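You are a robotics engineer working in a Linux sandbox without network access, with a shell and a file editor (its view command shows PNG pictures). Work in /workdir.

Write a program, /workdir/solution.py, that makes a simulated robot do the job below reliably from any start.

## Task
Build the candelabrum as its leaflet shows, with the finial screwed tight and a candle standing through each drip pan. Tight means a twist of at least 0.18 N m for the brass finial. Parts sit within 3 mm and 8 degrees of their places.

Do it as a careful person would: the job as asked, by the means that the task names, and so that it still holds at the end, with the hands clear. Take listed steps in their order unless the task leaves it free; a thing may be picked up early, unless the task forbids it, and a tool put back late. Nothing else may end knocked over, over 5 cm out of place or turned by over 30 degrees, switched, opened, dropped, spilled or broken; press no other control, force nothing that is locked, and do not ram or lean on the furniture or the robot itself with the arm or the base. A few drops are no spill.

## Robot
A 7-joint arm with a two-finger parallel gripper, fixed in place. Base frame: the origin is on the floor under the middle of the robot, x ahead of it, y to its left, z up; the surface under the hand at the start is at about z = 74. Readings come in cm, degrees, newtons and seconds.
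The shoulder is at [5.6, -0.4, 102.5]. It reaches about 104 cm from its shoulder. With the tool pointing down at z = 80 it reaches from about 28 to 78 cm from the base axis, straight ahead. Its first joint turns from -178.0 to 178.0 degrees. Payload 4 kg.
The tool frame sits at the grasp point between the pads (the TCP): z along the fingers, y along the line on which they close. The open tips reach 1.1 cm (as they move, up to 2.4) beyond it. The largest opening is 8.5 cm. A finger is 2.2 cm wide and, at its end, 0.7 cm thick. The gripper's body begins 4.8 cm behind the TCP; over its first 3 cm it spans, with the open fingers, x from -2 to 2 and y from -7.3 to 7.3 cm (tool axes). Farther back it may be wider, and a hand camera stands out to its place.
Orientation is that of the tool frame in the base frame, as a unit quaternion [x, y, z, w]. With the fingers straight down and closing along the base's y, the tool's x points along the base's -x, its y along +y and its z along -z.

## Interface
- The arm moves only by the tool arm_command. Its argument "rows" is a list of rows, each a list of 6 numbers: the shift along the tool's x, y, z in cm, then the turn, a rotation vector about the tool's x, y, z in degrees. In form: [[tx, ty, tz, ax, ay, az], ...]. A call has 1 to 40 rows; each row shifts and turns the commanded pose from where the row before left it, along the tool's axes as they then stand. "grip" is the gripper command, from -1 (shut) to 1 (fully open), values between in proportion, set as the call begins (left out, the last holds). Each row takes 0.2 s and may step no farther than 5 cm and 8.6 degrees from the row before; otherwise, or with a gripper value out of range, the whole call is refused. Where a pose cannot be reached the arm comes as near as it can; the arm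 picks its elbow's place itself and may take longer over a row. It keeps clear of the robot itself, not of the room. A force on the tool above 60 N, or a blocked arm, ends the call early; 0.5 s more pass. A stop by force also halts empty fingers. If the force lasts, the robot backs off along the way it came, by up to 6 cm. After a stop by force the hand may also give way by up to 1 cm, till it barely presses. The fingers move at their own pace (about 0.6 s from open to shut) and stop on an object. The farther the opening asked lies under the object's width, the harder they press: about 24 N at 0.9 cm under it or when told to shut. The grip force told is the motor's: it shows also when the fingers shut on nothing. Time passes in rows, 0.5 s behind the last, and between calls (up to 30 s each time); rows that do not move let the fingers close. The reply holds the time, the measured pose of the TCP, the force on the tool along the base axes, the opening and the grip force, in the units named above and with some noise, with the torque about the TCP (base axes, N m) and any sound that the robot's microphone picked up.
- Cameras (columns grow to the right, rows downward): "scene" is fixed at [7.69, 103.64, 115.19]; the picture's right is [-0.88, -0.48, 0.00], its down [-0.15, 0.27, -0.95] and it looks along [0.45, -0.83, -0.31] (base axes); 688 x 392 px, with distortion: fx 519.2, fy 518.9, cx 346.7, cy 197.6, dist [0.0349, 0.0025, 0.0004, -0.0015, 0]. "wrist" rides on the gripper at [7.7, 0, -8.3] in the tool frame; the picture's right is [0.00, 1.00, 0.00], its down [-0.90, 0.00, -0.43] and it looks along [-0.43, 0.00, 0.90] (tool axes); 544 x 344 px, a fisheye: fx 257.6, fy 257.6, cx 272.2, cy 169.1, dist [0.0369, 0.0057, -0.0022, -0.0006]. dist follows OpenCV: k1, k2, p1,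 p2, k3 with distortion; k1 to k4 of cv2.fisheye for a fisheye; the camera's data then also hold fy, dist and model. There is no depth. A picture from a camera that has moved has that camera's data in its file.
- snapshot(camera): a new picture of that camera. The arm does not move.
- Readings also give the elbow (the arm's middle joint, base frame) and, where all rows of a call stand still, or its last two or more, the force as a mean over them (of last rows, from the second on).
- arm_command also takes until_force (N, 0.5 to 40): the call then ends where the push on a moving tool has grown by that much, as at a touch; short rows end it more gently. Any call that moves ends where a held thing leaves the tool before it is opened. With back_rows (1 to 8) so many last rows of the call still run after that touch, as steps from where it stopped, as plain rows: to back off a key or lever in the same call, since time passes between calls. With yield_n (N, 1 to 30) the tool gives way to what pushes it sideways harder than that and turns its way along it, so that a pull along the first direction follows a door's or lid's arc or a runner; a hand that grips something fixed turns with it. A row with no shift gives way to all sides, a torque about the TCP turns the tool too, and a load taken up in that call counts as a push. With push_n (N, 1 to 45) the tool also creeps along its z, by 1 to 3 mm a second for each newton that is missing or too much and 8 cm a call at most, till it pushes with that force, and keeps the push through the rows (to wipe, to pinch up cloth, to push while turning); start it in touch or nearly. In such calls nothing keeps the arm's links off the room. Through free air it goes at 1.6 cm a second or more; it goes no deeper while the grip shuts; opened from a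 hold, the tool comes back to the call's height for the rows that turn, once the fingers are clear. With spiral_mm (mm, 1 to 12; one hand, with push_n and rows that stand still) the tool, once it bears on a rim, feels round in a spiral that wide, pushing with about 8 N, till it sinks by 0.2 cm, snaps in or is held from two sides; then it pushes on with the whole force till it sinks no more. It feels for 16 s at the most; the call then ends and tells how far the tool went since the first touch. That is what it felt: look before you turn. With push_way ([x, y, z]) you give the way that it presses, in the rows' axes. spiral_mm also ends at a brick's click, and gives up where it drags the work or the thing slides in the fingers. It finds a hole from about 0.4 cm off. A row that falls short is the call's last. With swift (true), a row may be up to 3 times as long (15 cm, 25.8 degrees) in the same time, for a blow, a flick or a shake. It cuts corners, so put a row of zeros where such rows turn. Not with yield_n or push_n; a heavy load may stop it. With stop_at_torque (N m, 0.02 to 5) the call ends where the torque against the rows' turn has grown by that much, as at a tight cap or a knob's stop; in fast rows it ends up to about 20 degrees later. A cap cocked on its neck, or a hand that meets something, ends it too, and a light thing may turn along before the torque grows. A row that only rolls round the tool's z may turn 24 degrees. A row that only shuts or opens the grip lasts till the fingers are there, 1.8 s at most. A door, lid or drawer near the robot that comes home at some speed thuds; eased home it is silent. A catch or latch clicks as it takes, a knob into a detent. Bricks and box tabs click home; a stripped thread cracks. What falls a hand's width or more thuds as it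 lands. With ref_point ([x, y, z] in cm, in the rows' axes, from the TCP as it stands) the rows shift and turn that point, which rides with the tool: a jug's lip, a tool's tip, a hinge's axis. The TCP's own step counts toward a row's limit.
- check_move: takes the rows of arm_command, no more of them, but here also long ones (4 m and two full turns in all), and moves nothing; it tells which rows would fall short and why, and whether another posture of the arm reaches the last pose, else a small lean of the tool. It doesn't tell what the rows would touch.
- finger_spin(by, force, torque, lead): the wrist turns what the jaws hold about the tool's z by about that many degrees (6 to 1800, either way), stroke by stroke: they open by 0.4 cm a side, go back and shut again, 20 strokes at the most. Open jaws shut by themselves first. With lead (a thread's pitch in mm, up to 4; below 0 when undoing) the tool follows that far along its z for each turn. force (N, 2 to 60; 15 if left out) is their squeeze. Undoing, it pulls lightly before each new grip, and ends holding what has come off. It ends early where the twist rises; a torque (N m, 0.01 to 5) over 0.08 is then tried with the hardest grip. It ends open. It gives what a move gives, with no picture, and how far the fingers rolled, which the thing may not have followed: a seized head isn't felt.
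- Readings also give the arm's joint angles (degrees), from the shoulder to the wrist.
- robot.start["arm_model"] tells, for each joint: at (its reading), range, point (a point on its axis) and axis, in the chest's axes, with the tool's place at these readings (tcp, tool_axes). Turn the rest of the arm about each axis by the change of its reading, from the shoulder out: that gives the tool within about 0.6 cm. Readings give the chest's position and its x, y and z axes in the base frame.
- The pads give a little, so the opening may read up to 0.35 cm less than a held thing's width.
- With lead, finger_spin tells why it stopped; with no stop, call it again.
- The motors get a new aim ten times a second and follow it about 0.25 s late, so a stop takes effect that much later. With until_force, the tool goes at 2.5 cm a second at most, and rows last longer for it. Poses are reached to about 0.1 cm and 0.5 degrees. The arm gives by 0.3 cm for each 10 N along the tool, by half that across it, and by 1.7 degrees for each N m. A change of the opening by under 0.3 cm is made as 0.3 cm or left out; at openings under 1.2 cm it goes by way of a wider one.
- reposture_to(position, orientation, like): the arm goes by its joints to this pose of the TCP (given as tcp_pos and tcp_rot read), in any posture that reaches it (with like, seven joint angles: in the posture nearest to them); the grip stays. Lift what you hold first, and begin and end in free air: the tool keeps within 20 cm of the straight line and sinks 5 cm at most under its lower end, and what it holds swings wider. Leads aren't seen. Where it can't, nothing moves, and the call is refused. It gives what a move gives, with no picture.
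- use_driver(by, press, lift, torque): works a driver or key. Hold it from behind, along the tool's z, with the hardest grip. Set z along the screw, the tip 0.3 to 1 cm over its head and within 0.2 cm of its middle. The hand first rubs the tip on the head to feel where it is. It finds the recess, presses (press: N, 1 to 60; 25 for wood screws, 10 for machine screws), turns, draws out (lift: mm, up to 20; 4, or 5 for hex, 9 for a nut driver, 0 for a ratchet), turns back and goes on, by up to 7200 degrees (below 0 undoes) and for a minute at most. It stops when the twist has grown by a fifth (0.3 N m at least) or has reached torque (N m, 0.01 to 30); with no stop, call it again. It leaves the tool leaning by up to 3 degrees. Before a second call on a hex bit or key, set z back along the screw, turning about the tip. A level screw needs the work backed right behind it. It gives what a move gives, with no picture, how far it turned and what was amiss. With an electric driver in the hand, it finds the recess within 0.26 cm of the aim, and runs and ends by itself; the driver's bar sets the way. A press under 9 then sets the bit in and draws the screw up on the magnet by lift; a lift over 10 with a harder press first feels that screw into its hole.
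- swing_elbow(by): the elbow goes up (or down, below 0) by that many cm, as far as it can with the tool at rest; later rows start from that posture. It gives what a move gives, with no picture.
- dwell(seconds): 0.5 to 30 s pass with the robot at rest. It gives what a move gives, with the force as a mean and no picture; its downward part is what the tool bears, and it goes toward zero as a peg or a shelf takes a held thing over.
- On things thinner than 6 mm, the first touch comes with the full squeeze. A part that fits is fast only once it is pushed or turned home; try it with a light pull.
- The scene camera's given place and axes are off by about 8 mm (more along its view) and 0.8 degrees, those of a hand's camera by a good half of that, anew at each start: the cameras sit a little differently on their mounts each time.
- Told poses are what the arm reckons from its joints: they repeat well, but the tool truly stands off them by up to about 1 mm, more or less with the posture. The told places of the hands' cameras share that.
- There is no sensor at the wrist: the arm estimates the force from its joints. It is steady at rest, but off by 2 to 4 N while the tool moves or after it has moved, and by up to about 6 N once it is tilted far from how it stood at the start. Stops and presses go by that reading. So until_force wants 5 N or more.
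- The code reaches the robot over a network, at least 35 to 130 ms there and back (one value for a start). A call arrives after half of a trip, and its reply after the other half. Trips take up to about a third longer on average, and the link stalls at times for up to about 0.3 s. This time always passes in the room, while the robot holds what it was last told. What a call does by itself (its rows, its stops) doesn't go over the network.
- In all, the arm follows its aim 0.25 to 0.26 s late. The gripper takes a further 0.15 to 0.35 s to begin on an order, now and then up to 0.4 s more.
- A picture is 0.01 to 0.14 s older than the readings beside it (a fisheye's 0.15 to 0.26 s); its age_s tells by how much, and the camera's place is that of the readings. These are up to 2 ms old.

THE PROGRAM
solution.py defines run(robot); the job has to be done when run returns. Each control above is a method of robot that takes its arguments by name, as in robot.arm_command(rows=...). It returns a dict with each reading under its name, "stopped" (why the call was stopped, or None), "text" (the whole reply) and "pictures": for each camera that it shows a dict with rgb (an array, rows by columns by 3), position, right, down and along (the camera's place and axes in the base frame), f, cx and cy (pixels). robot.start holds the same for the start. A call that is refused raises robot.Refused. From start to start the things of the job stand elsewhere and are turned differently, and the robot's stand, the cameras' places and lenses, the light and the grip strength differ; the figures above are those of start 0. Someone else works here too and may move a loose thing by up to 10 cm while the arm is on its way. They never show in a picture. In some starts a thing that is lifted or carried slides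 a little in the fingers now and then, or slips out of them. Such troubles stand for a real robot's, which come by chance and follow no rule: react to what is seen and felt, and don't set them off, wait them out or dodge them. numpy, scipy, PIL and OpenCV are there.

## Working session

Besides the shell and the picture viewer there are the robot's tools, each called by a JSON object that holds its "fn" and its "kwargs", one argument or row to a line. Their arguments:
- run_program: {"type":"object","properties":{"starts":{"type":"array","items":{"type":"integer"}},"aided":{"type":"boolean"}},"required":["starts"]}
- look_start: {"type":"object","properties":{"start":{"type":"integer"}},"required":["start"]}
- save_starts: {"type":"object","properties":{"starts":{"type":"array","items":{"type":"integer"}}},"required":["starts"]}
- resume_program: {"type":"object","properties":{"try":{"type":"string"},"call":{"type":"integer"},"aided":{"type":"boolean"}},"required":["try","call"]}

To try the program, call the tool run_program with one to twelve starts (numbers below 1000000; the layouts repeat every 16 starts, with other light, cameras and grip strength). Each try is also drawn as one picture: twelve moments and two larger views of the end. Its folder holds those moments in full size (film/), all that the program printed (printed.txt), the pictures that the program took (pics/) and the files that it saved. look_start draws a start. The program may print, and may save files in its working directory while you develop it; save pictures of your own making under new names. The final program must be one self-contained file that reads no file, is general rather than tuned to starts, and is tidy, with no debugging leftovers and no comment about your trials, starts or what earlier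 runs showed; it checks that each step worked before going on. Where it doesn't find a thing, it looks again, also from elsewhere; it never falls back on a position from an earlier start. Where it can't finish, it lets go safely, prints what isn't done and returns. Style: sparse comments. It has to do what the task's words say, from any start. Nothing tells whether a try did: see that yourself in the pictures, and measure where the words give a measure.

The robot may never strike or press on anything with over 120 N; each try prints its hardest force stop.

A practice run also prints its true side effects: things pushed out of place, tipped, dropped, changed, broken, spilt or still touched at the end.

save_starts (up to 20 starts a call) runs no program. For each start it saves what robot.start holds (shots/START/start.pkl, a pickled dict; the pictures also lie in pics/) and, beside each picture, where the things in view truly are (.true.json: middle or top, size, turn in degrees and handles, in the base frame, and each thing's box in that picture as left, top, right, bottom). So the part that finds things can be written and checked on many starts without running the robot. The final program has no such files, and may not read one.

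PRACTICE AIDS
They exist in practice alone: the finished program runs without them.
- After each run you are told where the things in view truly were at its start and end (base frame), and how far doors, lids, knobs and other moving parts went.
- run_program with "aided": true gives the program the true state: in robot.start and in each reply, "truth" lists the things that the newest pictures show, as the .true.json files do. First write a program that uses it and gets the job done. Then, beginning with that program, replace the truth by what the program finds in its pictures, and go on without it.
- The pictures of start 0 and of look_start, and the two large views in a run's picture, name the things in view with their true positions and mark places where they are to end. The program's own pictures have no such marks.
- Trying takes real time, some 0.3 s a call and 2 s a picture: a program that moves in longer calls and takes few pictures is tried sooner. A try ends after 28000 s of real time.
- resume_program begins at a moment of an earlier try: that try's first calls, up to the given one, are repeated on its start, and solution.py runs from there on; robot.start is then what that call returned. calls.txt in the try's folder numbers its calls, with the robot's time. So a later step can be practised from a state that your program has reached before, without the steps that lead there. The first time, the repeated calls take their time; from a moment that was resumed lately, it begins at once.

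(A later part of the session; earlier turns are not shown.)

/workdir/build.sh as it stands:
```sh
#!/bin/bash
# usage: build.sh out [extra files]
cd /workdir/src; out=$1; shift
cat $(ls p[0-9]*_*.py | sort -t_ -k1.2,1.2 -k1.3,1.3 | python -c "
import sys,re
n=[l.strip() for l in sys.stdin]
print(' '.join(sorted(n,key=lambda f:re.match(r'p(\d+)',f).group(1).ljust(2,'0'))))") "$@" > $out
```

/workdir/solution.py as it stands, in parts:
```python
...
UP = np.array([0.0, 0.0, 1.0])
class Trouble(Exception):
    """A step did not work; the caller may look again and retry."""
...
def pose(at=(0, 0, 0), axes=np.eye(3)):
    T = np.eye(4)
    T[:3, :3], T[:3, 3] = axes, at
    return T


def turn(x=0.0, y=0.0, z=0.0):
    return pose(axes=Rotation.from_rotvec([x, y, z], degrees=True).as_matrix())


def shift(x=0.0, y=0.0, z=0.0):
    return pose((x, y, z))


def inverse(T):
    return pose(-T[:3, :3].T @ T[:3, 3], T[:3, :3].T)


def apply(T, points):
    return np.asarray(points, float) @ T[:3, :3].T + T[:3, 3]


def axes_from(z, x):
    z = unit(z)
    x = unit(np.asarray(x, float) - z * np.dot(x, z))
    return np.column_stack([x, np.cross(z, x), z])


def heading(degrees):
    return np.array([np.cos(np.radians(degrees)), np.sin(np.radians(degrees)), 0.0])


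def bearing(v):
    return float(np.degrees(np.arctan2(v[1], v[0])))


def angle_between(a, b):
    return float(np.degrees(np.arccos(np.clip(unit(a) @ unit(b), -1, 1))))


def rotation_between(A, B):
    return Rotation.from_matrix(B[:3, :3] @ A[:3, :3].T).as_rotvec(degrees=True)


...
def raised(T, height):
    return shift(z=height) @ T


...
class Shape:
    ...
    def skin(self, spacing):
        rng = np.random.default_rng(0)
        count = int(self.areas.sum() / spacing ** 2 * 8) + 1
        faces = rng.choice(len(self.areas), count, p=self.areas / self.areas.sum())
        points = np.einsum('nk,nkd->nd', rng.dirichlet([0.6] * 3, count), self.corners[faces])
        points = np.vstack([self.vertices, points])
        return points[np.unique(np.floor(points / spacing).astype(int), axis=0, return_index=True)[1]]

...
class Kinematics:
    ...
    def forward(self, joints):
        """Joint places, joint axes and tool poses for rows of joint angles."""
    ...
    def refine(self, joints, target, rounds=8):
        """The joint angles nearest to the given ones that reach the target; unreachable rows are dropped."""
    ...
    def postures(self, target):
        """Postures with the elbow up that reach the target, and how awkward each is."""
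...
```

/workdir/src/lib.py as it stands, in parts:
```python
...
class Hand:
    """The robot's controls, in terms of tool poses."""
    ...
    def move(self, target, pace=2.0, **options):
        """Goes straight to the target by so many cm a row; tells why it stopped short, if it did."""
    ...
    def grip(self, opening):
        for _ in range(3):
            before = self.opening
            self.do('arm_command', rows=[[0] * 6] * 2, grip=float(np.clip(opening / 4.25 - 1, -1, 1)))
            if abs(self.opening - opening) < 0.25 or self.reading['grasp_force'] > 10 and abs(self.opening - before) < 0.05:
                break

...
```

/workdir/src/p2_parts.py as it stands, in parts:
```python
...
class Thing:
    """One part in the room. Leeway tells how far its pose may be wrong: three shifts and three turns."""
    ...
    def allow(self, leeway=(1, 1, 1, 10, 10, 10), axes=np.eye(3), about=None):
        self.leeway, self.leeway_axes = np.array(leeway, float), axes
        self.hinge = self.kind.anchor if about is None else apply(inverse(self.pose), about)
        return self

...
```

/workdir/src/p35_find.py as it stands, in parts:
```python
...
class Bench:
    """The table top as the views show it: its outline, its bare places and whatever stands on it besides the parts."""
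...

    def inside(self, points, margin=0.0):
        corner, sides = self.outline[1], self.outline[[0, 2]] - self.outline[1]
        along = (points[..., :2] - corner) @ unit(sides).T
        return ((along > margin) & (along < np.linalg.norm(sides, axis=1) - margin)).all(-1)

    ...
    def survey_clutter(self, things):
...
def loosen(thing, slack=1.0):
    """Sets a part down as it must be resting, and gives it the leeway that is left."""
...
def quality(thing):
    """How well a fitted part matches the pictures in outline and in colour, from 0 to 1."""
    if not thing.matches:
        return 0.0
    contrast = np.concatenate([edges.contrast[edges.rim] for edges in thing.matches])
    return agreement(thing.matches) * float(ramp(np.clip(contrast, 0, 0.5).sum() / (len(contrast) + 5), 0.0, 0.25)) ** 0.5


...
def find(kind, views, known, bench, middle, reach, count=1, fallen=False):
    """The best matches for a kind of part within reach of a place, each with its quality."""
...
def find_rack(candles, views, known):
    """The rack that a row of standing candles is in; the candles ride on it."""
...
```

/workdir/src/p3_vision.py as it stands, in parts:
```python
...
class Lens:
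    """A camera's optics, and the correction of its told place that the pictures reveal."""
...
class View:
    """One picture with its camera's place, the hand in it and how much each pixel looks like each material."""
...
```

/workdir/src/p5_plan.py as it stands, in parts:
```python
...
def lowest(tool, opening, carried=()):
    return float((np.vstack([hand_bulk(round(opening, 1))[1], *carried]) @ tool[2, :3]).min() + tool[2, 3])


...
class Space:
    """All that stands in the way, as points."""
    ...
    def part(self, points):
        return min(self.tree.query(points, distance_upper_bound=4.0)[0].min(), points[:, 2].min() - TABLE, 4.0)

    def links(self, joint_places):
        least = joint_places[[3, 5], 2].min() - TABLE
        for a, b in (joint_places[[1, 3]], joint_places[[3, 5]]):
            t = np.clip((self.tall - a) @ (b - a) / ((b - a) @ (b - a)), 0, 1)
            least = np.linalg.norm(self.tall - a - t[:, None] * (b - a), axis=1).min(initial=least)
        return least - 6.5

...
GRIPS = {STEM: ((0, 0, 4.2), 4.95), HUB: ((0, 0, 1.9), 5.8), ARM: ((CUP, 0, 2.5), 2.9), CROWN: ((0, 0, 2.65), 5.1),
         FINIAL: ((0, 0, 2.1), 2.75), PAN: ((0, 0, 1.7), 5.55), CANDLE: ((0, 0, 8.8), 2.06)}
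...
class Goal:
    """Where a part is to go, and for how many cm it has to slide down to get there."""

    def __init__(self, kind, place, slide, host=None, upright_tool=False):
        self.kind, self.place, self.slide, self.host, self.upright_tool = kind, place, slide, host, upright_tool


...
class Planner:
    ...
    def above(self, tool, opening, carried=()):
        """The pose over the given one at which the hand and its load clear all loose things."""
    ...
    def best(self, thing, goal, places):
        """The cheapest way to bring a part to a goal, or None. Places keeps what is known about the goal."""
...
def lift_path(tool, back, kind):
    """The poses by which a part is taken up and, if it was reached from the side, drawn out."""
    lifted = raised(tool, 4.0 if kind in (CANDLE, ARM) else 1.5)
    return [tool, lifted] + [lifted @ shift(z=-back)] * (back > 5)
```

```bash
cd /workdir/src; cat > p6_job.py <<'E'


# ---------------------------------------------------------------- the job

KIT = {STEM: 1, CROWN: 1, CANDLE: 4, HUB: 1, PAN: 4, ARM: 4, FINIAL: 1}
GOOD = 0.5


class Workplace:
    """What is known of the bench and the things on it, and how to get about and look."""

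    def __init__(self, robot):
        self.hand = Hand(robot)
        self.arm = self.hand.kinematics
        self.bench = self.base = self.held = self.hold = None
        self.things = []
        scene = robot.start['pictures']['scene']
        eye, along = np.array(scene['position']), np.array(scene['along'])
        self.middle = eye + along * (TABLE + 8 - eye[2]) / min(along[2], -0.1)

    def members(self, *without):
        return [member for thing in self.things for member in thing.group if member not in without]

    def planner(self, *without):
        tops = [apply(member.pose, member.kind.hull)[:, 2].max() for member in self.members(*without)]
        return Planner(self.arm, Space(self.bench, self.members(*without)), max([TABLE + 19.4, *tops]) + 2.5)

    @property
    def load(self):
        return [apply(self.hold, self.held.kind.skin[::2])] if self.held else []

    def look(self):
        view = self.hand.look()
        if self.held:
            self.held.pose = view.tool @ self.hold
            view.load = Thing(self.held.kind, self.held.pose)
        return view

    def go(self, target, pace=2.5, **options):
        stopped = self.hand.move(target, pace, **options)
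        if stopped:
            raise Trouble(f'the hand was stopped on its way: {stopped}')

    def swing_is_clear(self, planner, start, end):
        places, _, tools = self.arm.forward(np.linspace(start, end, int(np.abs(end - start).max() / 4) + 2))
        opening, load = self.hand.opening, self.load
        for joint_places, tool in zip(places, tools):
            room = min([planner.space.hand(tool, opening), *(planner.space.part(apply(tool, part)) for part in load)])
            if room < 1.5 or lowest(tool, opening, load) < planner.ceiling - 1.5 or planner.space.links(joint_places) < 0:
                return False
            if np.linalg.norm((tool[:3, 3] - self.arm.shoulder)[:2]) < 22:
                return False
        return True

    def travel(self, stations):
        """Rises over everything and goes to the first station, in a posture that suits the others too."""
        planner = self.planner()
        self.go(planner.above(self.hand.tool, self.hand.opening, self.load))
        start = self.hand.joints
        posture = planner.posture(stations, start)
        ends = self.arm.refine([posture], stations[0]) if posture is not None else []
        if not len(ends):
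            raise Trouble('a pose is out of reach')
        for via in detours(self.arm, start, ends[0]):
            way = [start, *via, ends[0]]
            if all(self.swing_is_clear(planner, a, b) for a, b in zip(way, way[1:])):
                for joints in way[1:]:
                    stopped = self.hand.swing(joints)
                    if stopped:
                        raise Trouble(f'the arm was stopped on its way: {stopped}')
                return
        raise Trouble('there is no clear way to a pose')

    def lookout(self, turned, out, height, pitch, roll=0):
        way = heading(bearing(self.middle - self.arm.shoulder) + turned)
        axes = axes_from(way * np.sin(np.radians(pitch)) - UP * np.cos(np.radians(pitch)), way)
        return pose(self.arm.shoulder * [1, 1, 0] + way * out + UP * (TABLE + height), axes) @ turn(z=roll)

    def view_from(self, tools):
        views = []
        for tool in tools:
            try:
                self.travel([tool])
            except Trouble:
                continue
            views.append(self.look())
        return views

    def views_of(self, point, rolls=(0, 70, -70)):
        """Close views of a place from several sides."""
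        planner, tools = self.planner(), []
        opening, load = self.hand.opening, self.load
        way = bearing(point - self.arm.shoulder)
        for roll in rolls:
            options = []
            for pitch, swing in itertools.product((0, 12, 24, 36, 48), (0, -15, 15)):
                aside = heading(way + roll * 0.5 + swing)
                frame = pose(axes=axes_from(aside * np.sin(np.radians(pitch)) - UP * np.cos(np.radians(pitch)), aside)) @ turn(z=-roll * 0.5)
                ray = frame[:3, :3] @ CAMERA[:3, :3] @ (0, -0.1, 1)
                rise = planner.ceiling + 0.5 - lowest(frame, opening, load) + apply(frame, CAMERA[:3, 3])[2] - point[2]
                tool = pose(point + ray * rise / ray[2] - apply(frame, CAMERA[:3, 3])) @ frame
                if planner.space.hand(tool, opening) > 2.5:
                    options.append((self.arm.postures(tool)[1].min() + abs(swing) / 15 + abs(pitch - 12 - abs(roll) / 5) / 20, tool))
            tools += [tool for cost, tool in sorted(options, key=lambda option: option[0])[:1] if np.isfinite(cost)]
        return self.view_from(tools)

    def survey(self):
        self.bench = Bench.unknown()
        self.hand.grip(8.5)
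        inner = [self.lookout(turned, 40, 32, 15) for turned in (-52, -26, 0, 26, 52)]
        outer = [self.lookout(turned, 62, 33, 35) for turned in (42, 21, 0, -21, -42)]
        order = 1 if np.cross(self.middle - self.arm.shoulder, self.hand.tool[:3, 3] - self.arm.shoulder)[2] < 0 else -1
        views = self.view_from(inner[::order] + outer[::order])
        self.hand.wood = np.median([view.wood for view in views], axis=0)
        for view in views:
            view.wood = self.hand.wood
        self.bench = Bench(views, self.middle)
        self.base = find(BASE, views, [], self.bench, self.middle, 50)[0]
        self.things = [self.base]
        fit([loosen(self.base)], views, calibrate=self.hand.lens)
        self.hand.lens.masks.clear()
        for kind, count in KIT.items():
            found = find(kind, views, self.things, self.bench, self.base.centre, 62, count)[:count]
            self.things += [find_rack(found, views, self.things)] if kind is CANDLE else found
        self.bench.survey_clutter(self.things)
        views += self.views_of(self.base.centre + 4 * UP)
        fit([loosen(thing, 0.3) for thing in self.things], views, reaches=(3, 2, 2), calibrate=self.hand.lens)
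        self.hand.lens.masks.clear()


def detours(arm, start, end):
    """Ways round, as joint angles to pass: none first, then ever higher ones."""
    yield []
    for lean in (12, 25, 40):
        lift = np.array([0, lean, 0, 0.3 * lean, 0, 0, 0])
        yield [(start + end) / 2 - lift]
        yield [start - lift * [0, np.sign(start[1]), 0, 1, 0, 0, 0], end - lift]


class Job(Workplace):
    def plan(self, things, goals):
        plans = []
        for thing in things:
            planner = self.planner(thing)
            plans += [planner.best(thing, goal, {}) for goal in goals]
        plans = [plan for plan in plans if plan]
        return min(plans, key=lambda plan: plan.cost) if plans else None

    def refit(self, thing, view, slack=0.5, reaches=(6, 4, 2.5, 2)):
        fit([loosen(thing, slack)], [view], self.things, reaches)
        return quality(thing)

    def refit_held(self, view):
        held = self.held
        load, view.load = view.load, None
        held.allow([0.3, 0.1, 0.3, 1.5, 6, 2], view.tool[:3, :3], apply(held.pose, GRIPS[held.kind][0]))
        fit([held], [view], self.things, (7, 4, 2.5, 2))
        self.hold = inverse(view.tool) @ held.pose
        load.pose, view.load = held.pose, load
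        return quality(held)

    def pick(self, plan):
        hand, thing = self.hand, plan.thing
        centre, width = GRIPS[thing.kind]
        planner = self.planner(thing)
        tool = thing.pose @ inverse(plan.hold)
        before = tool @ shift(z=-plan.back)
        self.travel([planner.above(before, plan.opening), before, tool])
        hand.grip(plan.opening)
        self.refit(thing, self.look())
        self.go(thing.pose @ inverse(plan.hold) @ shift(z=-plan.back))
        self.refit(thing, self.look(), 0.2)
        tool = thing.pose @ inverse(plan.hold)
        self.go(tool @ shift(z=-plan.back * 0.7))
        self.go(tool, 0.5, until_force=8)
        hand.grip(0)
        if abs(hand.opening - width) > 0.6:
            raise Trouble(f'the fingers missed the {thing.kind.name}')
        self.hold = inverse(hand.tool) @ thing.pose
        self.hold[1, 3] -= apply(self.hold, centre)[1]
        self.held = thing
        for owner in self.things:
            owner.riders = [rider for rider in owner.riders if rider is not thing]
        self.things = [other for other in self.things if other is not thing]
        for station in lift_path(hand.tool, plan.back, thing.kind)[1:]:
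            self.go(station, 0.8)

    def aim(self, goal, height, near):
        """The tool pose that holds the part so high over its place, turned as little from near as its symmetry allows."""
        place = goal.place
        spin = bearing((inverse(place) @ near)[:3, 0])
        if goal.kind.fold:
            spin = round(spin * goal.kind.fold / 360) * 360 / goal.kind.fold
        return raised(place @ turn(z=spin), height) @ inverse(self.hold)

    def bring(self, plan):
        goal, hand = plan.goal, self.hand
        entry = self.aim(goal, goal.slide + 1.2, plan.place)
        self.travel([self.planner().above(entry, hand.opening, self.load), entry, self.aim(goal, 0, plan.place)])
        for height in (goal.slide + 1.2, goal.slide + 0.5):
            view = self.look()
            self.refit_held(view)
            if goal.host:
                self.refit(self.base, view, 0.3)
            self.go(self.aim(goal, height, self.held.pose), 1.5 if height > goal.slide + 1 else 0.4)

    def let_go(self, place, owner=None):
        hand, thing = self.hand, self.held
        hand.grip(GRIPS[thing.kind][1] + 1.2)
        thing.pose, self.held, self.hold = place, None, None
        (owner.riders if owner else self.things).append(thing)
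        self.go(hand.tool @ shift(z=-5), 1.0)
E
python - <<'E'
s=open('p35_find.py').read()
s=s.replace('''    def inside(self, points''','''    @classmethod
    def unknown(cls):
        bench = cls.__new__(cls)
        bench.clutter = np.array([[0.0, 0.0, 0.0]])
        return bench

    def inside(self, points''')
open('p35_find.py','w').write(s)
s=open('p5_plan.py').read()
s=s.replace('''    """Where a part is to go, and for how many cm it has to slide down to get there."""

    def __init__(self, kind, place, slide, host=None, upright_tool=False):
        self.kind, self.place, self.slide, self.host, self.upright_tool = kind, place, slide, host, upright_tool
''','''    """Where a part is to go, on a host or else in the room, and for how many cm it slides down to get there."""

    def __init__(self, kind, local, slide=0.0, host=None):
        self.kind, self.local, self.slide, self.host = kind, local, slide, host
        self.upright_tool = kind is FINIAL and host is not None

    @property
    def place(self):
        return self.host.pose @ self.local if self.host else self.local
''')
open('p5_plan.py','w').write(s)
E
cat > hooks.py <<'E'


# ================================================================ DEV HOOKS
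import pickle, time, copyreg, traceback, sys
np.set_printoptions(precision=2, suppress=True, linewidth=200)
KINDS = {k.name: k for k in (BASE, STEM, HUB, ARM, CROWN, FINIAL, PAN, CANDLE, RACK)}
DEV = dict(calls=0, views=[], log=None, robot=None, nview=0)
def log(*a):
    if DEV['log'] is None: DEV['log'] = open('log.txt', 'w', buffering=1)
    print('[%d|%.0f]' % (DEV['calls'], time.process_time()), *a, file=DEV['log'])
class _P(pickle.Pickler):
    def persistent_id(self, o):
        if isinstance(o, Kind): return ('kind', o.name)
        if isinstance(o, Shape):
            for k in KINDS.values():
                if k.shape is o: return ('shape', k.name)
        if isinstance(o, Spy): return ('robot', '')
        if isinstance(o, Edges): return ('none', '')
        if isinstance(o, View) and self.light: return ('none', '')
        if type(o).__name__ in CLASSES and isinstance(o, type): return None
        if isinstance(o, type) and o.__name__ in CLASSES: return ('class', o.__name__)
CLASSES = ('Job', 'Hand', 'Thing', 'Lens', 'View', 'Bench', 'Kinematics', 'Goal', 'Plan')
class _U(pickle.Unpickler):
    def persistent_load(self, p):
        return {'kind': lambda: KINDS[p[1]], 'shape': lambda: KINDS[p[1]].shape, 'robot': lambda: DEV['robot'], 'none': lambda: None, 'class': lambda: globals()[p[1]]}[p[0]]()
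def dump(o, name, light=True):
    with open(name, 'wb') as f:
        p = _P(f); p.light = light; p.dump(o)
def undump(name):
    return _U(open(name, 'rb')).load()
def _lens_state(self):
    return {k: v for k, v in self.__dict__.items() if k not in ('rays', 'masks')}
def _lens_set(self, s):
    self.__init__(dict(f=s['focal'][0], fy=s['focal'][1], cx=s['centre'][0], cy=s['centre'][1], dist=s['dist'], model='fisheye' if s['fisheye'] else '', rgb=np.zeros(tuple(s['size'][::-1]) + (1,), np.uint8)))
    self.error = s['error']
Lens.__getstate__, Lens.__setstate__ = _lens_state, _lens_set
View.__getstate__ = lambda self: {**self.__dict__, 'maps': {}}
Hand.__getstate__ = lambda self: {**self.__dict__, 'reading': {k: v for k, v in self.reading.items() if k != 'pictures'}}
class Spy:
    def __init__(self, robot):
        self.r, self.start, self.Refused = robot, robot.start, robot.Refused
    def __getattr__(self, name):
        def call(**a):
            try: r = getattr(self.r, name)(**a)
            except self.Refused as e:
                log('REFUSED', name, e); raise
            DEV['calls'] += 1
            if name == 'snapshot':
                DEV['truth'] = r.get('truth'); return r
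            b = {k: (len(v) if k == 'rows' else v) for k, v in a.items() if k not in ('position', 'orientation', 'like')}
            if name != 'dwell' or a['seconds'] > 0.5:
                log('   ', name[:6], b, 't%.0f' % r['time'], np.array(r['tcp_pos']), 'F', np.array(r['force']), 'M', np.array(r['wrist_torque']), 'o', r['opening'], 'g', r['grasp_force'], r['stopped'] or '',
                    '|'.join(l for l in r['text'].split('\n') if l.split(':')[0] not in ('time', 'tcp_pos', 'tcp_rot', 'force', 'wrist_torque', 'opening', 'grasp_force', 'joint angles', 'elbow', 'chest position', 'chest axes') and not l.startswith('joints allow'))[:400],
                    np.round(r['joint angles']) if name == 'reposture_to' else '')
            return r
        return call
def wrap(cls, name, show=None):
    f = getattr(cls, name)
    def g(self, *a, **k):
        if show is None: log('>', name, *[getattr(getattr(x, 'kind', None), 'name', '') for x in a])
        r = f(self, *a, **k)
        if show: show(self, r, *a, **k)
        return r
    setattr(cls, name, g)
def describe(p):
    if p is None: return 'None'
    T = p.thing.pose @ inverse(p.hold); U = p.place @ inverse(p.hold)
    return '%s at %s tilt %.0f cost %.1f (%.0f/%.0f, o%.1f, b%d)' % (p.thing.kind.name, p.thing.centre, p.thing.tilt, p.cost, angle_between(T[:3, 2], -UP) * np.sign(T[2, 0] + 1e-6), angle_between(U[:3, 2], -UP) * np.sign(U[2, 0] + 1e-6), p.opening - GRIPS[p.thing.kind][1], p.back)
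def flush_view(job):
    if DEV.get('view') is not None:
        v = DEV['view']
        dump((v, [(m.kind, m.pose) for m in job.members()] + ([(job.held.kind, v.load.pose)] if job.held and v.load else []), DEV.get('truth')), 'view_%03d.pkl' % DEV['nview'], light=False)
def _look(job, v):
    DEV['nview'] += 1; DEV['view'] = v; log('  look', DEV['nview']); flush_view(job)
wrap(Workplace, 'look', _look)
wrap(Job, 'plan', lambda job, p, *a: log('PLAN', describe(p)))
def _refit(job, q, thing, *a, **k):
    log('  refit', thing.kind.name, 'q %.2f' % q, thing.pose[:3, 3], 'yaw %.1f tilt %.1f' % (bearing(thing.pose[:3, 0]), thing.tilt)); flush_view(job)
wrap(Job, 'refit', _refit)
def _refit_held(job, q, view):
    log('  held q %.2f' % q, 'grip pt', apply(job.hold, GRIPS[job.held.kind][0]), 'axis', job.hold[:3, 2], 'x', job.hold[:3, 0], 'world', job.held.pose[:3, 3], 'tilt %.1f' % job.held.tilt); flush_view(job)
wrap(Job, 'refit_held', _refit_held)
def checkpoint(job, *extra):
    log('CHECKPOINT', DEV['calls']); dump((job, extra), 'state_%d.pkl' % DEV['calls'])
def resume(robot, path):
    job, extra = undump(path); job.hand.reading = robot.start
    DEV['calls'] = int(path.split('_')[-1][:-4])
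    return job, extra
def list_things(job):
    for t in job.things: log('  thing', t.kind.name, t.centre, 'tilt %.0f' % t.tilt, 'q %.2f' % getattr(t, 'quality', 0))
    log('  lens', job.hand.lens.error[:3, 3], rotation_between(np.eye(4), job.hand.lens.error))
E
cat > x1.py <<'E'
def run(robot):
    robot = DEV['robot'] = Spy(robot)
    try:
        job = Job(robot); job.survey(); list_things(job); checkpoint(job)
        hand = job.hand
        for kind, z, slide in ((STEM, 4.3, 15.1), (HUB, 10.9, 8.5)):
            goal = Goal(kind, shift(z=z), slide, job.base)
            plan = job.plan([t for t in job.things if t.kind is kind], [goal])
            job.pick(plan); job.bring(plan); checkpoint(job, plan)
            near = job.held.pose
            for h, pace in ((slide - 1, .1), (slide - 3, .1), (0.5, .4), (-0.5, .1)):
                st = hand.move(job.aim(goal, h, near), pace, until_force=6)
                log('height', (hand.tool @ job.hold)[2, 3] - goal.place[2, 3], st)
                if st: break
            view = job.look(); job.refit_held(view); job.refit(job.base, view, .3)
            if (hand.tool @ job.hold)[2, 3] - goal.place[2, 3] > 0.6: return
            job.let_go(job.aim(goal, 0, near) @ job.hold, job.base)
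            job.refit(job.base, job.look(), .3); checkpoint(job)
    except Exception:
        log(traceback.format_exc()); print(traceback.format_exc()[-600:])
E
../build.sh ../solution.py hooks.py x1.py; python -c "import ast;ast.parse(open('/workdir/solution.py').read())"; cd ..; python -c "
import solution"
```

```text
(no output)
```

{"fn": "run_program", "kwargs": {
  "starts": [0,6,9,12],
  "aided": true
}}

```text
start 0: the program ran to its end; ended at 164 s after 106 calls; force stops 0; side effects: gd hub is still touched; picture: runs/006_start0/film.png
truly, at the start (base frame, cm): marble base middle [55.5, 16.6, 83.7], turned -90.0 degrees; blue glass stem middle [63.1, -18.8, 77.3], turned 125.0 degrees; brass arm hub middle [62.3, 2.8, 75.6], turned -15.0 degrees; blue glass crown middle [38.8, -17.3, 76.0], turned -26.0 degrees; brass candle arm middle [53.8, 30.6, 75.1], turned 133.0 degrees; glass drip pan middle [51.6, 0.1, 75.0], turned 146.0 degrees; short yellow candle middle [45.2, 40.7, 80.7], turned -80.0 degrees; brass candle arm middle [37.0, 51.6, 77.0], turned 159.0 degrees; glass drip pan middle [39.9, 19.1, 75.0], turned 4.0 degrees; short yellow candle middle [51.1, 41.8, 80.7], turned -80.0 degrees; brass candle arm middle [65.3, 57.5, 77.0], turned 53.0 degrees; glass drip pan middle [42.7, 10.0, 75.0], turned 31.0 degrees; short yellow candle middle [57.0, 42.8, 80.7], turned -80.0 degrees; brass candle arm middle [71.6, 39.0, 76.7], turned 104.0 degrees; glass drip pan middle [73.1, -16.1, 75.0], turned 117.0 degrees; short yellow candle middle [62.9, 43.9, 80.7], turned -80.0 degrees
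truly, at the end (base frame, cm): marble base middle [55.5, 16.6, 83.7], turned -90.0 degrees; blue glass stem middle [55.6, 16.6, 81.7], turned -113.0 degrees; brass arm hub middle [90.3, 25.2, 110.1], turned -69.0 degrees; blue glass crown middle [38.8, -17.3, 76.0], turned -26.0 degrees; brass candle arm middle [53.8, 30.6, 75.1], turned 133.0 degrees; glass drip pan middle [51.6, 0.1, 75.0], turned 146.0 degrees; short yellow candle middle [45.2, 40.7, 80.7], turned -80.0 degrees; brass candle arm middle [37.0, 51.6, 77.0], turned 159.0 degrees; glass drip pan middle [39.9, 19.1, 75.0], turned 4.0 degrees; short yellow candle middle [51.1, 41.8, 80.7], turned -80.0 degrees; brass candle arm middle [65.3, 57.5, 77.0], turned 53.0 degrees; glass drip pan middle [42.7, 10.0, 75.0], turned 31.0 degrees; short yellow candle middle [57.0, 42.8, 80.7], turned -80.0 degrees; brass candle arm middle [71.6, 39.0, 76.7], turned 104.0 degrees; glass drip pan middle [73.1, -16.1, 75.0], turned 117.0 degrees; short yellow candle middle [62.9, 43.9, 80.7], turned -80.0 degrees
)
    ~~~~~~~~~~~^^^^^^^^^^^^^^^^^^^^^^^^^^^^^^^^^^^^^^^^^^^^^^^^^^^^^^^^^^^^^^^^^^^^^^^^^^^^^^^^^^^^^^^^^^^^^^
  File "solution.py", line 1291, in travel
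    stopped = self.hand.swing(joints)
  File "solution.py", line 978, in swing
    stopped = self.do('reposture_to', position=tool[:3, 3].tolist(), like=joints.tolist(),
                      orientation=Rotation.from_matrix(tool[:3, :3]).as_quat().tolist())
  File "solution.py", line 941, in do
    raise Trouble(f'{control} was refused: {refusal}') from None
<run_path>.Trouble: reposture_to was refused: it found no way there; nothing moved

start 6: the program ran to its end; ended at 113 s after 72 calls; force stops 0; side effects: none; picture: runs/006_start6/film.png
truly, at the start (base frame, cm): marble base middle [15.2, -50.1, 83.7], turned -91.0 degrees; blue glass stem middle [-1.4, -37.0, 77.3], turned -169.0 degrees; brass arm hub middle [15.2, -38.4, 75.6], turned 166.0 degrees; blue glass crown middle [3.1, -46.2, 76.0], turned -8.0 degrees; brass candle arm middle [25.4, -40.9, 75.1], turned -56.0 degrees; glass drip pan middle [0.8, -55.2, 75.0], turned -62.0 degrees; short yellow candle middle [43.4, -37.2, 80.7], turned -178.0 degrees; brass candle arm middle [31.0, -57.9, 75.1], turned -28.0 degrees; glass drip pan middle [-14.3, -32.9, 75.0], turned 7.0 degrees; short yellow candle middle [43.7, -43.2, 80.7], turned -178.0 degrees; brass candle arm middle [54.1, -40.9, 77.5], turned 146.0 degrees; glass drip pan middle [-14.7, -48.9, 75.0], turned 111.0 degrees; short yellow candle middle [43.9, -49.2, 80.7], turned -178.0 degrees; brass candle arm middle [53.3, -58.1, 77.3], turned 58.0 degrees; glass drip pan middle [-16.1, -65.0, 75.0], turned 39.0 degrees; short yellow candle middle [44.1, -55.2, 80.7], turned -178.0 degrees
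truly, at the end (base frame, cm): marble base middle [15.2, -50.1, 83.7], turned -91.0 degrees; blue glass stem middle [-0.9, -36.9, 77.3], turned -172.0 degrees; brass arm hub middle [15.2, -38.4, 75.6], turned 166.0 degrees; blue glass crown middle [3.1, -46.2, 76.0], turned -8.0 degrees; brass candle arm middle [25.4, -40.9, 75.1], turned -56.0 degrees; glass drip pan middle [0.8, -55.2, 75.0], turned -62.0 degrees; short yellow candle middle [43.4, -37.2, 80.7], turned -178.0 degrees; brass candle arm middle [31.0, -57.9, 75.1], turned -28.0 degrees; glass drip pan middle [-14.3, -32.9, 75.0], turned 7.0 degrees; short yellow candle middle [43.7, -43.2, 80.7], turned -178.0 degrees; brass candle arm middle [54.1, -40.9, 77.5], turned 146.0 degrees; glass drip pan middle [-14.7, -48.9, 75.0], turned 111.0 degrees; short yellow candle middle [43.9, -49.2, 80.7], turned -178.0 degrees; brass candle arm middle [53.3, -58.1, 77.3], turned 58.0 degrees; glass drip pan middle [-16.1, -65.0, 75.0], turned 39.0 degrees; short yellow candle middle [44.1, -55.2, 80.7], turned -178.0 degrees
Traceback (most recent call last):
  File "solution.py", line 1535, in run
    job.pick(plan); job.bring(plan); checkpoint(job, plan)
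    ~~~~~~~~^^^^^^
  File "solution.py", line 1398, in pick
    self.go(tool, 0.5, until_force=8)
    ~~~~~~~^^^^^^^^^^^^^^^^^^^^^^^^^^
  File "solution.py", line 1265, in go
    raise Trouble(f'the hand was stopped on its way: {stopped}')
<run_path>.Trouble: the hand was stopped on its way: stopped in row 4: the force on the tool changed by as much as was asked; the commanded pose now lies on the row's line, as far along as the tool got

start 9: the program ran to its end; ended at 152 s after 90 calls; force stops 0; side effects: gd vase is still touched; picture: runs/006_start9/film.png
truly, at the start (base frame, cm): marble base middle [67.7, 24.4, 83.7], turned 169.0 degrees; blue glass stem middle [53.2, 27.0, 77.3], turned 138.0 degrees; brass arm hub middle [54.4, 7.1, 75.6], turned -131.0 degrees; blue glass crown middle [70.9, -15.8, 76.0], turned 7.0 degrees; brass candle arm middle [33.5, 55.4, 75.1], turned 120.0 degrees; glass drip pan middle [40.3, 21.9, 75.0], turned -121.0 degrees; short yellow candle middle [41.8, 43.0, 80.7], turned -98.0 degrees; brass candle arm middle [60.8, 50.1, 75.9], turned 76.0 degrees; glass drip pan middle [35.2, 5.4, 75.0], turned -103.0 degrees; short yellow candle middle [47.8, 42.2, 80.7], turned -98.0 degrees; brass candle arm middle [80.8, 57.7, 76.7], turned 143.0 degrees; glass drip pan middle [81.7, 4.2, 75.0], turned 78.0 degrees; short yellow candle middle [53.7, 41.4, 80.7], turned -98.0 degrees; brass candle arm middle [68.8, 41.7, 75.1], turned 173.0 degrees; glass drip pan middle [60.4, -13.7, 75.0], turned -109.0 degrees; short yellow candle middle [59.7, 40.5, 80.7], turned -98.0 degrees
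truly, at the end (base frame, cm): marble base middle [67.7, 24.4, 83.7], turned 169.0 degrees; blue glass stem middle [67.7, 24.3, 83.9], turned -49.0 degrees; brass arm hub middle [54.4, 7.1, 75.6], turned -131.0 degrees; blue glass crown middle [70.9, -15.8, 76.0], turned 7.0 degrees; brass candle arm middle [33.5, 55.4, 75.1], turned 120.0 degrees; glass drip pan middle [40.3, 21.9, 75.0], turned -121.0 degrees; short yellow candle middle [41.8, 43.0, 80.7], turned -98.0 degrees; brass candle arm middle [60.8, 50.1, 75.9], turned 76.0 degrees; glass drip pan middle [35.2, 5.4, 75.0], turned -103.0 degrees; short yellow candle middle [47.8, 42.2, 80.7], turned -98.0 degrees; brass candle arm middle [80.8, 57.7, 76.7], turned 143.0 degrees; glass drip pan middle [81.7, 4.2, 75.0], turned 78.0 degrees; short yellow candle middle [53.7, 41.4, 80.7], turned -98.0 degrees; brass candle arm middle [68.8, 41.7, 75.1], turned 173.0 degrees; glass drip pan middle [60.4, -13.7, 75.0], turned -109.0 degrees; short yellow candle middle [59.7, 40.5, 80.7], turned -98.0 degrees

start 12: the program ran to its end; ended at 113 s after 72 calls; force stops 0; side effects: none; picture: runs/006_start12/film.png
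truly, at the start (base frame, cm): marble base middle [64.4, -28.3, 83.7], turned -80.0 degrees; blue glass stem middle [60.3, -54.0, 77.3], turned 139.0 degrees; brass arm hub middle [50.0, -35.3, 75.6], turned 20.0 degrees; blue glass crown middle [37.4, -54.3, 76.0], turned -94.0 degrees; brass candle arm middle [47.7, 4.8, 77.0], turned 118.0 degrees; glass drip pan middle [34.5, -62.9, 75.0], turned 31.0 degrees; short yellow candle middle [51.2, -6.1, 80.7], turned -88.0 degrees; brass candle arm middle [45.4, -20.0, 76.7], turned 52.0 degrees; glass drip pan middle [45.9, -61.3, 75.0], turned 114.0 degrees; short yellow candle middle [57.2, -5.9, 80.7], turned -88.0 degrees; brass candle arm middle [62.8, 6.2, 78.5], turned -88.0 degrees; glass drip pan middle [81.1, -60.9, 75.0], turned -1.0 degrees; short yellow candle middle [63.2, -5.7, 80.7], turned -88.0 degrees; brass candle arm middle [76.5, 10.4, 75.1], turned -148.0 degrees; glass drip pan middle [56.0, -64.3, 75.0], turned 77.0 degrees; short yellow candle middle [69.2, -5.6, 80.7], turned -88.0 degrees
truly, at the end (base frame, cm): marble base middle [64.4, -28.3, 83.7], turned -80.0 degrees; blue glass stem middle [56.1, -62.8, 77.5], turned 131.0 degrees; brass arm hub middle [50.0, -35.3, 75.6], turned 20.0 degrees; blue glass crown middle [37.4, -54.3, 76.0], turned -94.0 degrees; brass candle arm middle [47.7, 4.8, 77.0], turned 118.0 degrees; glass drip pan middle [34.5, -62.9, 75.0], turned 31.0 degrees; short yellow candle middle [51.2, -6.1, 80.7], turned -88.0 degrees; brass candle arm middle [45.4, -20.0, 76.7], turned 52.0 degrees; glass drip pan middle [45.9, -61.3, 75.0], turned 114.0 degrees; short yellow candle middle [57.2, -5.9, 80.7], turned -88.0 degrees; brass candle arm middle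 [62.8, 6.2, 78.5], turned -88.0 degrees; glass drip pan middle [81.1, -60.9, 75.0], turned -1.0 degrees; short yellow candle middle [63.2, -5.7, 80.7], turned -88.0 degrees; brass candle arm middle [76.5, 10.4, 75.1], turned -148.0 degrees; glass drip pan middle [53.6, -68.9, 75.0], turned 71.0 degrees; short yellow candle middle [69.2, -5.6, 80.7], turned -88.0 degrees
, self.load), entry, self.aim(goal, 0, plan.place)])
    ~~~~~~~~~~~^^^^^^^^^^^^^^^^^^^^^^^^^^^^^^^^^^^^^^^^^^^^^^^^^^^^^^^^^^^^^^^^^^^^^^^^^^^^^^^^^^^^^^^^^^^^^^
  File "solution.py", line 1281, in travel
    self.go(planner.above(self.hand.tool, self.hand.opening, self.load))
    ~~~~~~~^^^^^^^^^^^^^^^^^^^^^^^^^^^^^^^^^^^^^^^^^^^^^^^^^^^^^^^^^^^^^
  File "solution.py", line 1265, in go
    raise Trouble(f'the hand was stopped on its way: {stopped}')
<run_path>.Trouble: the hand was stopped on its way: stopped in row 5: the held thing left the tool; the commanded pose is now the measured one
```

```bash
cd /workdir/runs; head -5 006_start0/calls.txt | cut -c1-200; sed -n '/lens/,$p' 006_start0/log.txt | cut -c1-230 | grep -v "^  \|^Trace"; echo; sed -n '/PLAN/,$p' 006_start6/log.txt | cut -c1-230 | head -14
```

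```text
1 1.0 s arm_command
2 1.7 s arm_command
3 5.7 s reposture_to
4 9.8 s reposture_to
5 10.8 s dwell
[58|16]   lens [-0.05  0.18 -1.08] [-0.05  0.34 -0.09]
[58|16] CHECKPOINT 58
[58|16] PLAN stem at [ 63.05 -18.81  77.9 ] tilt 0 cost 1.6 (50/50, o1.6, b5)
[59|16]     arm_co {'rows': 1} t86 [49.12 17.02 99.07] F [-1.5 -0.4  0.7] M [0.26 0.   0.14] o 8.53 g 0.0  mean force: [-1.53, -0.29, 0.67] 
[60|16]     repost {} t90 [ 58.88 -17.22  97.9 ] F [-0.3  0.3 -1.9] M [0.13 0.   0.01] o 8.53 g 0.0   [ 14.  20.  38. 126.  34. -15. -43.]
[61|16]     arm_co {'rows': 2, 'grip': 0.5411764705882354} t91 [ 58.89 -17.2   97.89] F [ 0.   0.4 -2.4] M [0.09 0.   0.02] o 6.59 g 0.1  mean force: [0.08, 0.34, -2.4] 
[63|16]   look 14
[63|16]   refit stem q 0.74 [ 63.   -18.81  74.  ] yaw -2.8 tilt 0.0
[64|16]     arm_co {'rows': 7} t94 [ 58.84 -17.56  81.86] F [-0.9  0.9 -1.4] M [ 0.07 -0.04  0.  ] o 6.59 g 0.0   
[66|16]   look 15
[66|16]   refit stem q 0.72 [ 62.99 -18.84  73.99] yaw -2.9 tilt 0.0
[67|16]     arm_co {'rows': 1} t96 [ 59.85 -17.79  80.9 ] F [-1.4  0.5  0.4] M [ 0.12  0.09 -0.06] o 6.59 g 0.1   
[68|16]     arm_co {'rows': 8, 'until_force': 8} t98 [ 62.48 -18.69  78.73] F [-0.1  1.3 -2.5] M [-0.17  0.05 -0.02] o 6.59 g 0.0   
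[69|16]     arm_co {'rows': 2, 'grip': -1.0} t100 [ 62.53 -18.63  78.71] F [-0.7  1.1 -2.3] M [-0.13 -0.02 -0.11] o 4.91 g 23.6  mean force: [-0.8, 1.12, -2.3] 
[70|16]     arm_co {'rows': 2, 'grip': -1.0} t101 [ 62.53 -18.63  78.71] F [-0.6  1.1 -2.2] M [-0.14 -0.01 -0.11] o 4.91 g 23.5  mean force: [-0.64, 1.09, -2.23] 
[71|16]     arm_co {'rows': 2} t102 [ 62.44 -18.61  80.23] F [-2.2  1.5 -5.4] M [-0.02 -0.19 -0.16] o 4.91 g 23.7   
[72|16]     arm_co {'rows': 9} t104 [ 62.51 -18.46 100.65] F [ 1.3  0.8 -3.7] M [ 0.26  0.25 -0.15] o 4.91 g 23.8   
[73|16]     repost {} t108 [ 72.11   8.27 105.72] F [ 2.  -1.3 -1.5] M [0.1  0.31 0.09] o 4.91 g 23.8   [ -7.  30.   7.  95.  96. -48. -58.]
[74|16]     repost {} t111 [ 55.6   16.08 100.64] F [ 2.9 -1.4 -3.6] M [0.2  0.32 0.24] o 4.91 g 23.8   [ -6.  41.   2.  74. 134. -90. -56.]
[76|16]   look 16
[76|17]   held q 0.80 grip pt [-0.03  0.02  0.68] axis [ 0.76 -0.   -0.65] x [ 0.62 -0.25  0.74] world [55.48 16.57 95.89] tilt 0.2
[76|17]   refit marble base q 0.00 [55.52 16.57 74.  ] yaw 90.0 tilt 0.0
[77|17]     arm_co {'rows': 1} t113 [55.61 16.1  99.33] F [-0.3  1.1 -1.5] M [-0.24 -0.19 -0.11] o 4.91 g 23.5   
[79|17]   look 17
[79|17]   held q 0.79 grip pt [-0.04  0.02  0.69] axis [ 0.76 -0.   -0.65] x [ 0.62 -0.25  0.74] world [55.51 16.57 94.49] tilt 0.4
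[79|17]   refit marble base q 0.00 [55.52 16.57 74.  ] yaw 90.0 tilt 0.0
[80|17]     arm_co {'rows': 2} t115 [55.68 16.13 98.51] F [ 1.1  1.5 -2. ] M [-0.13  0.17 -0.06] o 4.91 g 23.9   
[80|17] CHECKPOINT 80
[81|17]     arm_co {'rows': 15, 'until_force': 6} t119 [55.72 16.1  97.15] F [-0.2 -1.2  0.2] M [-0.16 -0.06 -0.25] o 4.91 g 24.4   
[81|17] height 14.176321803111776 None
[82|17]     arm_co {'rows': 21, 'until_force': 6} t123 [55.74 16.03 95.05] F [-0.1 -0.4 -0.6] M [-0.07 -0.07 -0.19] o 4.91 g 24.1   
[82|17] height 12.074779571629492 None
[83|17]     arm_co {'rows': 29, 'until_force': 6} t130 [55.66 16.1  83.55] F [-2.1  0.2 -0.7] M [-0.12 -0.2  -0.37] o 4.91 g 23.7   
[83|17] height 0.5739775538934424 None
[84|17]     arm_co {'rows': 11, 'until_force': 6} t132 [55.71 16.05 83.13] F [-1.4 -0.1  2.4] M [-0.19 -0.16 -0.3 ] o 4.91 g 23.8 stopped in row 8: the force on the tool changed by as much as was asked; the commanded pose now lies
[84|17] height 0.1547744232759669 stopped in row 8: the force on the tool changed by as much as was asked; the commanded pose now lies on the row's line, as far along as the tool got
[86|17]   look 18
[86|17]   held q 0.77 grip pt [-0.06  0.01  0.73] axis [ 0.76  0.   -0.65] x [ 0.63 -0.25  0.73] world [55.54 16.61 78.31] tilt 0.7
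[86|17]   refit marble base q 0.77 [55.55 16.49 73.98] yaw 90.0 tilt 0.0
[87|17]     arm_co {'rows': 2, 'grip': 0.44705882352941195} t134 [55.71 16.05 83.13] F [-1.3 -0.1  2.1] M [-0.19 -0.18 -0.29] o 6.21 g 0.0  mean force: [-1.31, -0.04, 2.06] 
[88|17]     arm_co {'rows': 6} t136 [56.66 12.34 86.43] F [-1.1  0.7 -1.6] M [-0.01 -0.03 -0.29] o 6.21 g 0.1   
[90|17]   look 19
[90|17]   refit marble base q 0.81 [55.57 16.56 73.99] yaw 90.0 tilt 0.0
[90|17] CHECKPOINT 90
[90|19] PLAN hub at [62.27  2.83 75.58] tilt 0 cost 2.2 (40/40, o1.6, b5)
[91|19]     arm_co {'rows': 5} t141 [56.66 12.39 97.9 ] F [ 2.  -1.1 -0.9] M [-0.05  0.27 -0.06] o 6.21 g 0.0   
[92|19]     repost {} t144 [63.81 -0.79 97.75] F [-2.   3.5  0.7] M [-0.45 -0.21 -0.2 ] o 6.21 g 0.1   [ -15.   62.    4.   30.  145. -113.  -56.]
[93|19]     arm_co {'rows': 2, 'grip': 0.7411764705882353} t145 [63.81 -0.78 97.75] F [-2.   3.5  0.7] M [-0.46 -0.21 -0.2 ] o 7.4 g 0.0  mean force: [-2.05, 3.52, 0.71] 
[95|19]   look 20
[95|19]   refit hub q 0.31 [62.28  2.81 74.  ] yaw 8.5 tilt 0.0
[96|19]     arm_co {'rows': 7} t148 [63.98 -0.74 80.63] F [-0.9 -0.7 -0.4] M [ 0.08 -0.18 -0.16] o 7.4 g 0.1   
[98|19]   look 21
[98|19]   refit hub q 0.58 [62.31  2.74 73.99] yaw 7.2 tilt 0.0
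[99|19]     arm_co {'rows': 1} t150 [63.41  0.06 79.39] F [-0.8  0.  -1.2] M [-0.11  0.   -0.1 ] o 7.4 g 0.0   
[100|19]     arm_co {'rows': 7, 'until_force': 8} t152 [62.52  2.2  76.64] F [-1.8 -0.2  0.3] M [-0.14 -0.11 -0.35] o 7.4 g 0.1   
[101|19]     arm_co {'rows': 2, 'grip': -1.0} t154 [62.52  2.15 76.63] F [-3.2 -0.6  0.8] M [-0.12 -0.29 -0.5 ] o 5.81 g 23.9  mean force: [-2.74, -0.47, 0.55] 
[102|19]     arm_co {'rows': 2, 'grip': -1.0} t155 [62.52  2.16 76.63] F [-3.1 -0.5  0.8] M [-0.12 -0.29 -0.49] o 5.81 g 23.6  mean force: [-3.17, -0.56, 0.86] 
[103|19]     arm_co {'rows': 2} t157 [62.59  2.13 78.22] F [-0.7 -0.8 -4.6] M [ 0.11  0.15 -0.28] o 5.81 g 23.9   
[104|19]     arm_co {'rows': 9} t160 [62.51  2.06 98.57] F [-2.3  0.  -5.7] M [ 0.13 -0.15 -0.36] o 5.81 g 24.2   
[105|19]     repost {} t164 [ 89.46  24.51 110.65] F [-1.1  1.6 -5.3] M [ 0.18  0.13 -0.42] o 5.81 g 23.9   [  5.  51.   3.  50. 109. -43. -79.]
[105|19] REFUSED reposture_to it found no way there; nothing moved
[105|19] Traceback (most recent call last):
<run_path>.Trouble: reposture_to was refused: it found no way there; nothing moved


[58|19] PLAN stem at [ -1.04 -39.06  77.89] tilt 0 cost 1.7 (50/50, o1.6, b5)
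[59|19]     arm_co {'rows': 1} t88 [ 16.84 -45.94  99.14] F [-0.7 -0.2  0.5] M [ 0.11 -0.25  0.23] o 8.5 g 0.0  mean force: [-0.73, -0.16, 0.48] 
[60|19]     repost {} t90 [ 17.59 -48.09 108.95] F [-1.8  0.7 -1.2] M [-0.19 -0.31  0.39] o 8.5 g 0.1   [-31.   5.  44. 103.   6.  43. -82.]
[61|19]     repost {} t94 [ 10.13 -48.21 105.02] F [-0.7  0.2  1.2] M [ 0.03 -0.05  0.26] o 8.5 g 0.1   [-63.  16.  25.  89.  -2.  64.  -8.]
[62|19]     repost {} t99 [  3.18 -46.42 102.86] F [-0.7 -0.2  1. ] M [ 0.01 -0.07  0.17] o 8.5 g 0.0   [-96.  27.   4.  75. -10.  85.  67.]
[63|19]     repost {} t103 [ -6.18 -42.67 106.96] F [0.  1.3 1.4] M [-0.24  0.02 -0.09] o 8.5 g 0.0   [-131.   38.  -18.   61.  -18.  106.  140.]
[64|19]     repost {} t104 [ -5.06 -40.91  97.89] F [-1.3  3.   2.1] M [-0.66  0.07 -0.31] o 8.5 g 0.1   [-132.   50.  -19.   65.  -17.  106.  140.]
[65|19]     arm_co {'rows': 2, 'grip': 0.5411764705882354} t106 [ -5.06 -40.91  97.87] F [-1.2  2.9  1.9] M [-0.72 -0.13 -0.26] o 6.65 g 0.0  mean force: [-1.29, 2.9, 1.93] 
[67|19]   look 14
[67|19]   refit stem q 0.02 [ -1.   -39.14  74.  ] yaw -20.1 tilt 0.0
[68|19]     arm_co {'rows': 7} t109 [ -4.95 -40.9   81.93] F [0.5 0.5 2.7] M [-0.36  0.44  0.02] o 6.61 g 0.0   
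[70|19]   look 15
[70|19]   refit stem q 0.02 [ -1.07 -39.1   74.  ] yaw -20.1 tilt 0.0
[71|19]     arm_co {'rows': 1} t111 [ -3.99 -40.46  80.92] F [-0.1  1.   2.7] M [-0.47  0.16 -0.01] o 6.61 g 0.1   
```

```bash
cd /workdir/runs; sed -n '/PLAN/,$p' 006_start9/log.txt | cut -c1-230 | tail -22; echo; sed -n '/PLAN/,$p' 006_start12/log.txt | cut -c1-230 | head -18
```

```text
[76|17]     repost {} t122 [ 57.71  24.36 105.14] F [-1.1  0.  -1.5] M [ 0.04 -0.12 -0.26] o 4.93 g 42.6   [ 14.  42. -13.  46.  -3.  96.  43.]
[77|17]     repost {} t127 [ 62.96  22.56 106.23] F [-2.6 -0.1 -1.8] M [ 0.02 -0.55  0.08] o 4.93 g 42.7   [ 29.  43.  -5.  43.  22.  93. -30.]
[78|17]     repost {} t131 [ 67.54  24.79 115.59] F [-2.8 -1.3 -2.4] M [ 0.04 -0.41  0.3 ] o 4.93 g 42.3   [  42.   44.   -1.   41.   49.   90. -104.]
[79|17]     repost {} t133 [ 67.4   24.74 100.66] F [-4.6 -1.6 -2.9] M [ 0.07 -0.68  0.51] o 4.93 g 42.7   [  43.   56.    1.   45.   48.   90. -103.]
[81|17]   look 16
[81|17]   held q 0.79 grip pt [-0.01  0.04  0.81] axis [ 0.76  0.01 -0.65] x [-0.33  0.86 -0.38] world [67.74 24.14 95.84] tilt 0.6
[81|17]   refit marble base q 0.00 [67.69 24.21 74.  ] yaw 78.4 tilt 0.0
[82|17]     arm_co {'rows': 1} t135 [67.31 24.7  99.39] F [-4.2 -1.3 -2.9] M [ 0.07 -0.61  0.39] o 4.93 g 42.5   
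[84|17]   look 17
[84|18]   held q 0.78 grip pt [-0.01  0.05  0.8 ] axis [ 0.76  0.01 -0.65] x [-0.33  0.86 -0.38] world [67.58 24.15 94.63] tilt 0.5
[84|18]   refit marble base q 0.00 [67.69 24.21 74.  ] yaw 78.4 tilt 0.0
[85|18]     arm_co {'rows': 2} t137 [67.35 24.82 98.64] F [-3.5 -1.1 -1.9] M [ 0.13 -0.45  0.39] o 4.93 g 42.3   
[85|18] CHECKPOINT 85
[86|18]     arm_co {'rows': 16, 'until_force': 6} t141 [67.46 24.66 97.05] F [-3.1 -0.2 -1.7] M [ 0.12 -0.43  0.14] o 4.93 g 42.9   
[86|18] height 14.022382260684878 None
[87|18]     arm_co {'rows': 20, 'until_force': 6} t145 [67.38 24.75 95.04] F [-3.2  0.9 -1.7] M [ 0.03 -0.45  0.31] o 4.93 g 42.6   
[87|18] height 12.011530105983539 None
[88|18]     arm_co {'rows': 29, 'until_force': 6} t151 [67.36 24.78 85.4 ] F [-3.3  1.7 -2.2] M [ 0.13 -0.64  0.32] o 4.93 g 42.4 stopped in row 26: the force on the tool changed by as much as was asked; the commanded pose now lie
[88|18] height 2.37511914328978 stopped in row 26: the force on the tool changed by as much as was asked; the commanded pose now lies on the row's line, as far along as the tool got
[90|18]   look 18
[90|18]   held q 0.77 grip pt [-0.03  0.05  0.83] axis [ 0.76  0.01 -0.65] x [-0.33  0.86 -0.38] world [67.66 24.17 80.58] tilt 0.5
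[90|18]   refit marble base q 0.70 [67.65 24.28 74.  ] yaw 78.5 tilt 0.0

[57|18] PLAN stem at [ 60.15 -54.12  77.89] tilt 0 cost 1.4 (60/60, o1.6, b5)
[58|18]     arm_co {'rows': 1} t92 [ 60.07 -23.55  99.08] F [-1.2  0.5  0.9] M [-0.11 -0.03  0.07] o 8.53 g 0.0  mean force: [-1.26, 0.53, 0.82] 
[59|18]     repost {} t96 [ 64.97 -36.57 112.77] F [-0.4  2.5 -0.7] M [-0.07  0.31 -0.34] o 8.53 g 0.1   [-20.  21.  15.  90.  -6.  15. -33.]
[60|18]     repost {} t98 [ 56.87 -50.44  97.74] F [-0.1  2.6  0.9] M [ 0.24  0.25 -0.23] o 8.53 g 0.1   [-43.  35.   0. 104. -12. -20.   8.]
[61|18]     arm_co {'rows': 2, 'grip': 0.5411764705882354} t100 [ 56.88 -50.43  97.75] F [0.  1.8 1.3] M [ 0.28  0.25 -0.16] o 6.6 g 0.2  mean force: [0.12, 1.94, 1.22] 
[63|18]   look 14
[63|18]   refit stem q 0.70 [ 59.96 -54.02  74.  ] yaw -4.1 tilt 0.0
[64|18]     arm_co {'rows': 7} t104 [ 56.64 -50.22  81.13] F [-0.3  1.2 -0.1] M [ 0.13  0.27 -0.05] o 6.63 g 0.0   
[66|18]   look 15
[66|18]   refit stem q 0.80 [ 59.96 -54.    73.98] yaw -4.1 tilt 0.0
[67|18]     arm_co {'rows': 1} t106 [ 57.56 -51.22  80.27] F [-0.3  1.4 -0.7] M [ 0.15  0.17 -0.15] o 6.63 g 0.0   
[68|18]     arm_co {'rows': 7, 'until_force': 8} t108 [ 59.51 -53.59  78.58] F [-0.6  1.6  1.7] M [ 0.22  0.55 -0.09] o 6.6 g 0.2   
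[69|18]     arm_co {'rows': 2, 'grip': -1.0} t110 [ 59.56 -53.49  78.61] F [0.3 0.9 0.9] M [ 0.18  0.48 -0.14] o 4.93 g 43.4  mean force: [0.25, 1.15, 1.23] 
[70|18]     arm_co {'rows': 2, 'grip': -1.0} t111 [ 59.56 -53.49  78.61] F [0.4 0.9 1. ] M [ 0.2   0.51 -0.15] o 4.93 g 43.7  mean force: [0.49, 0.83, 1.03] 
[71|18]     arm_co {'rows': 2} t112 [ 59.57 -53.5   80.02] F [-0.4  1.4 -2.9] M [ 0.13  0.2  -0.22] o 4.93 g 43.4   
[72|18]     arm_co {'rows': 9} t113 [ 59.56 -53.54  89.31] F [-0.9  1.3  0.3] M [ 0.26  0.21 -0.27] o 3.88 g 0.0 stopped in row 5: the held thing left the tool; the commanded pose is now the measured one stopped in row 5: the held
[72|18] Traceback (most recent call last):
  File "solution.py", line 1535, in run
```

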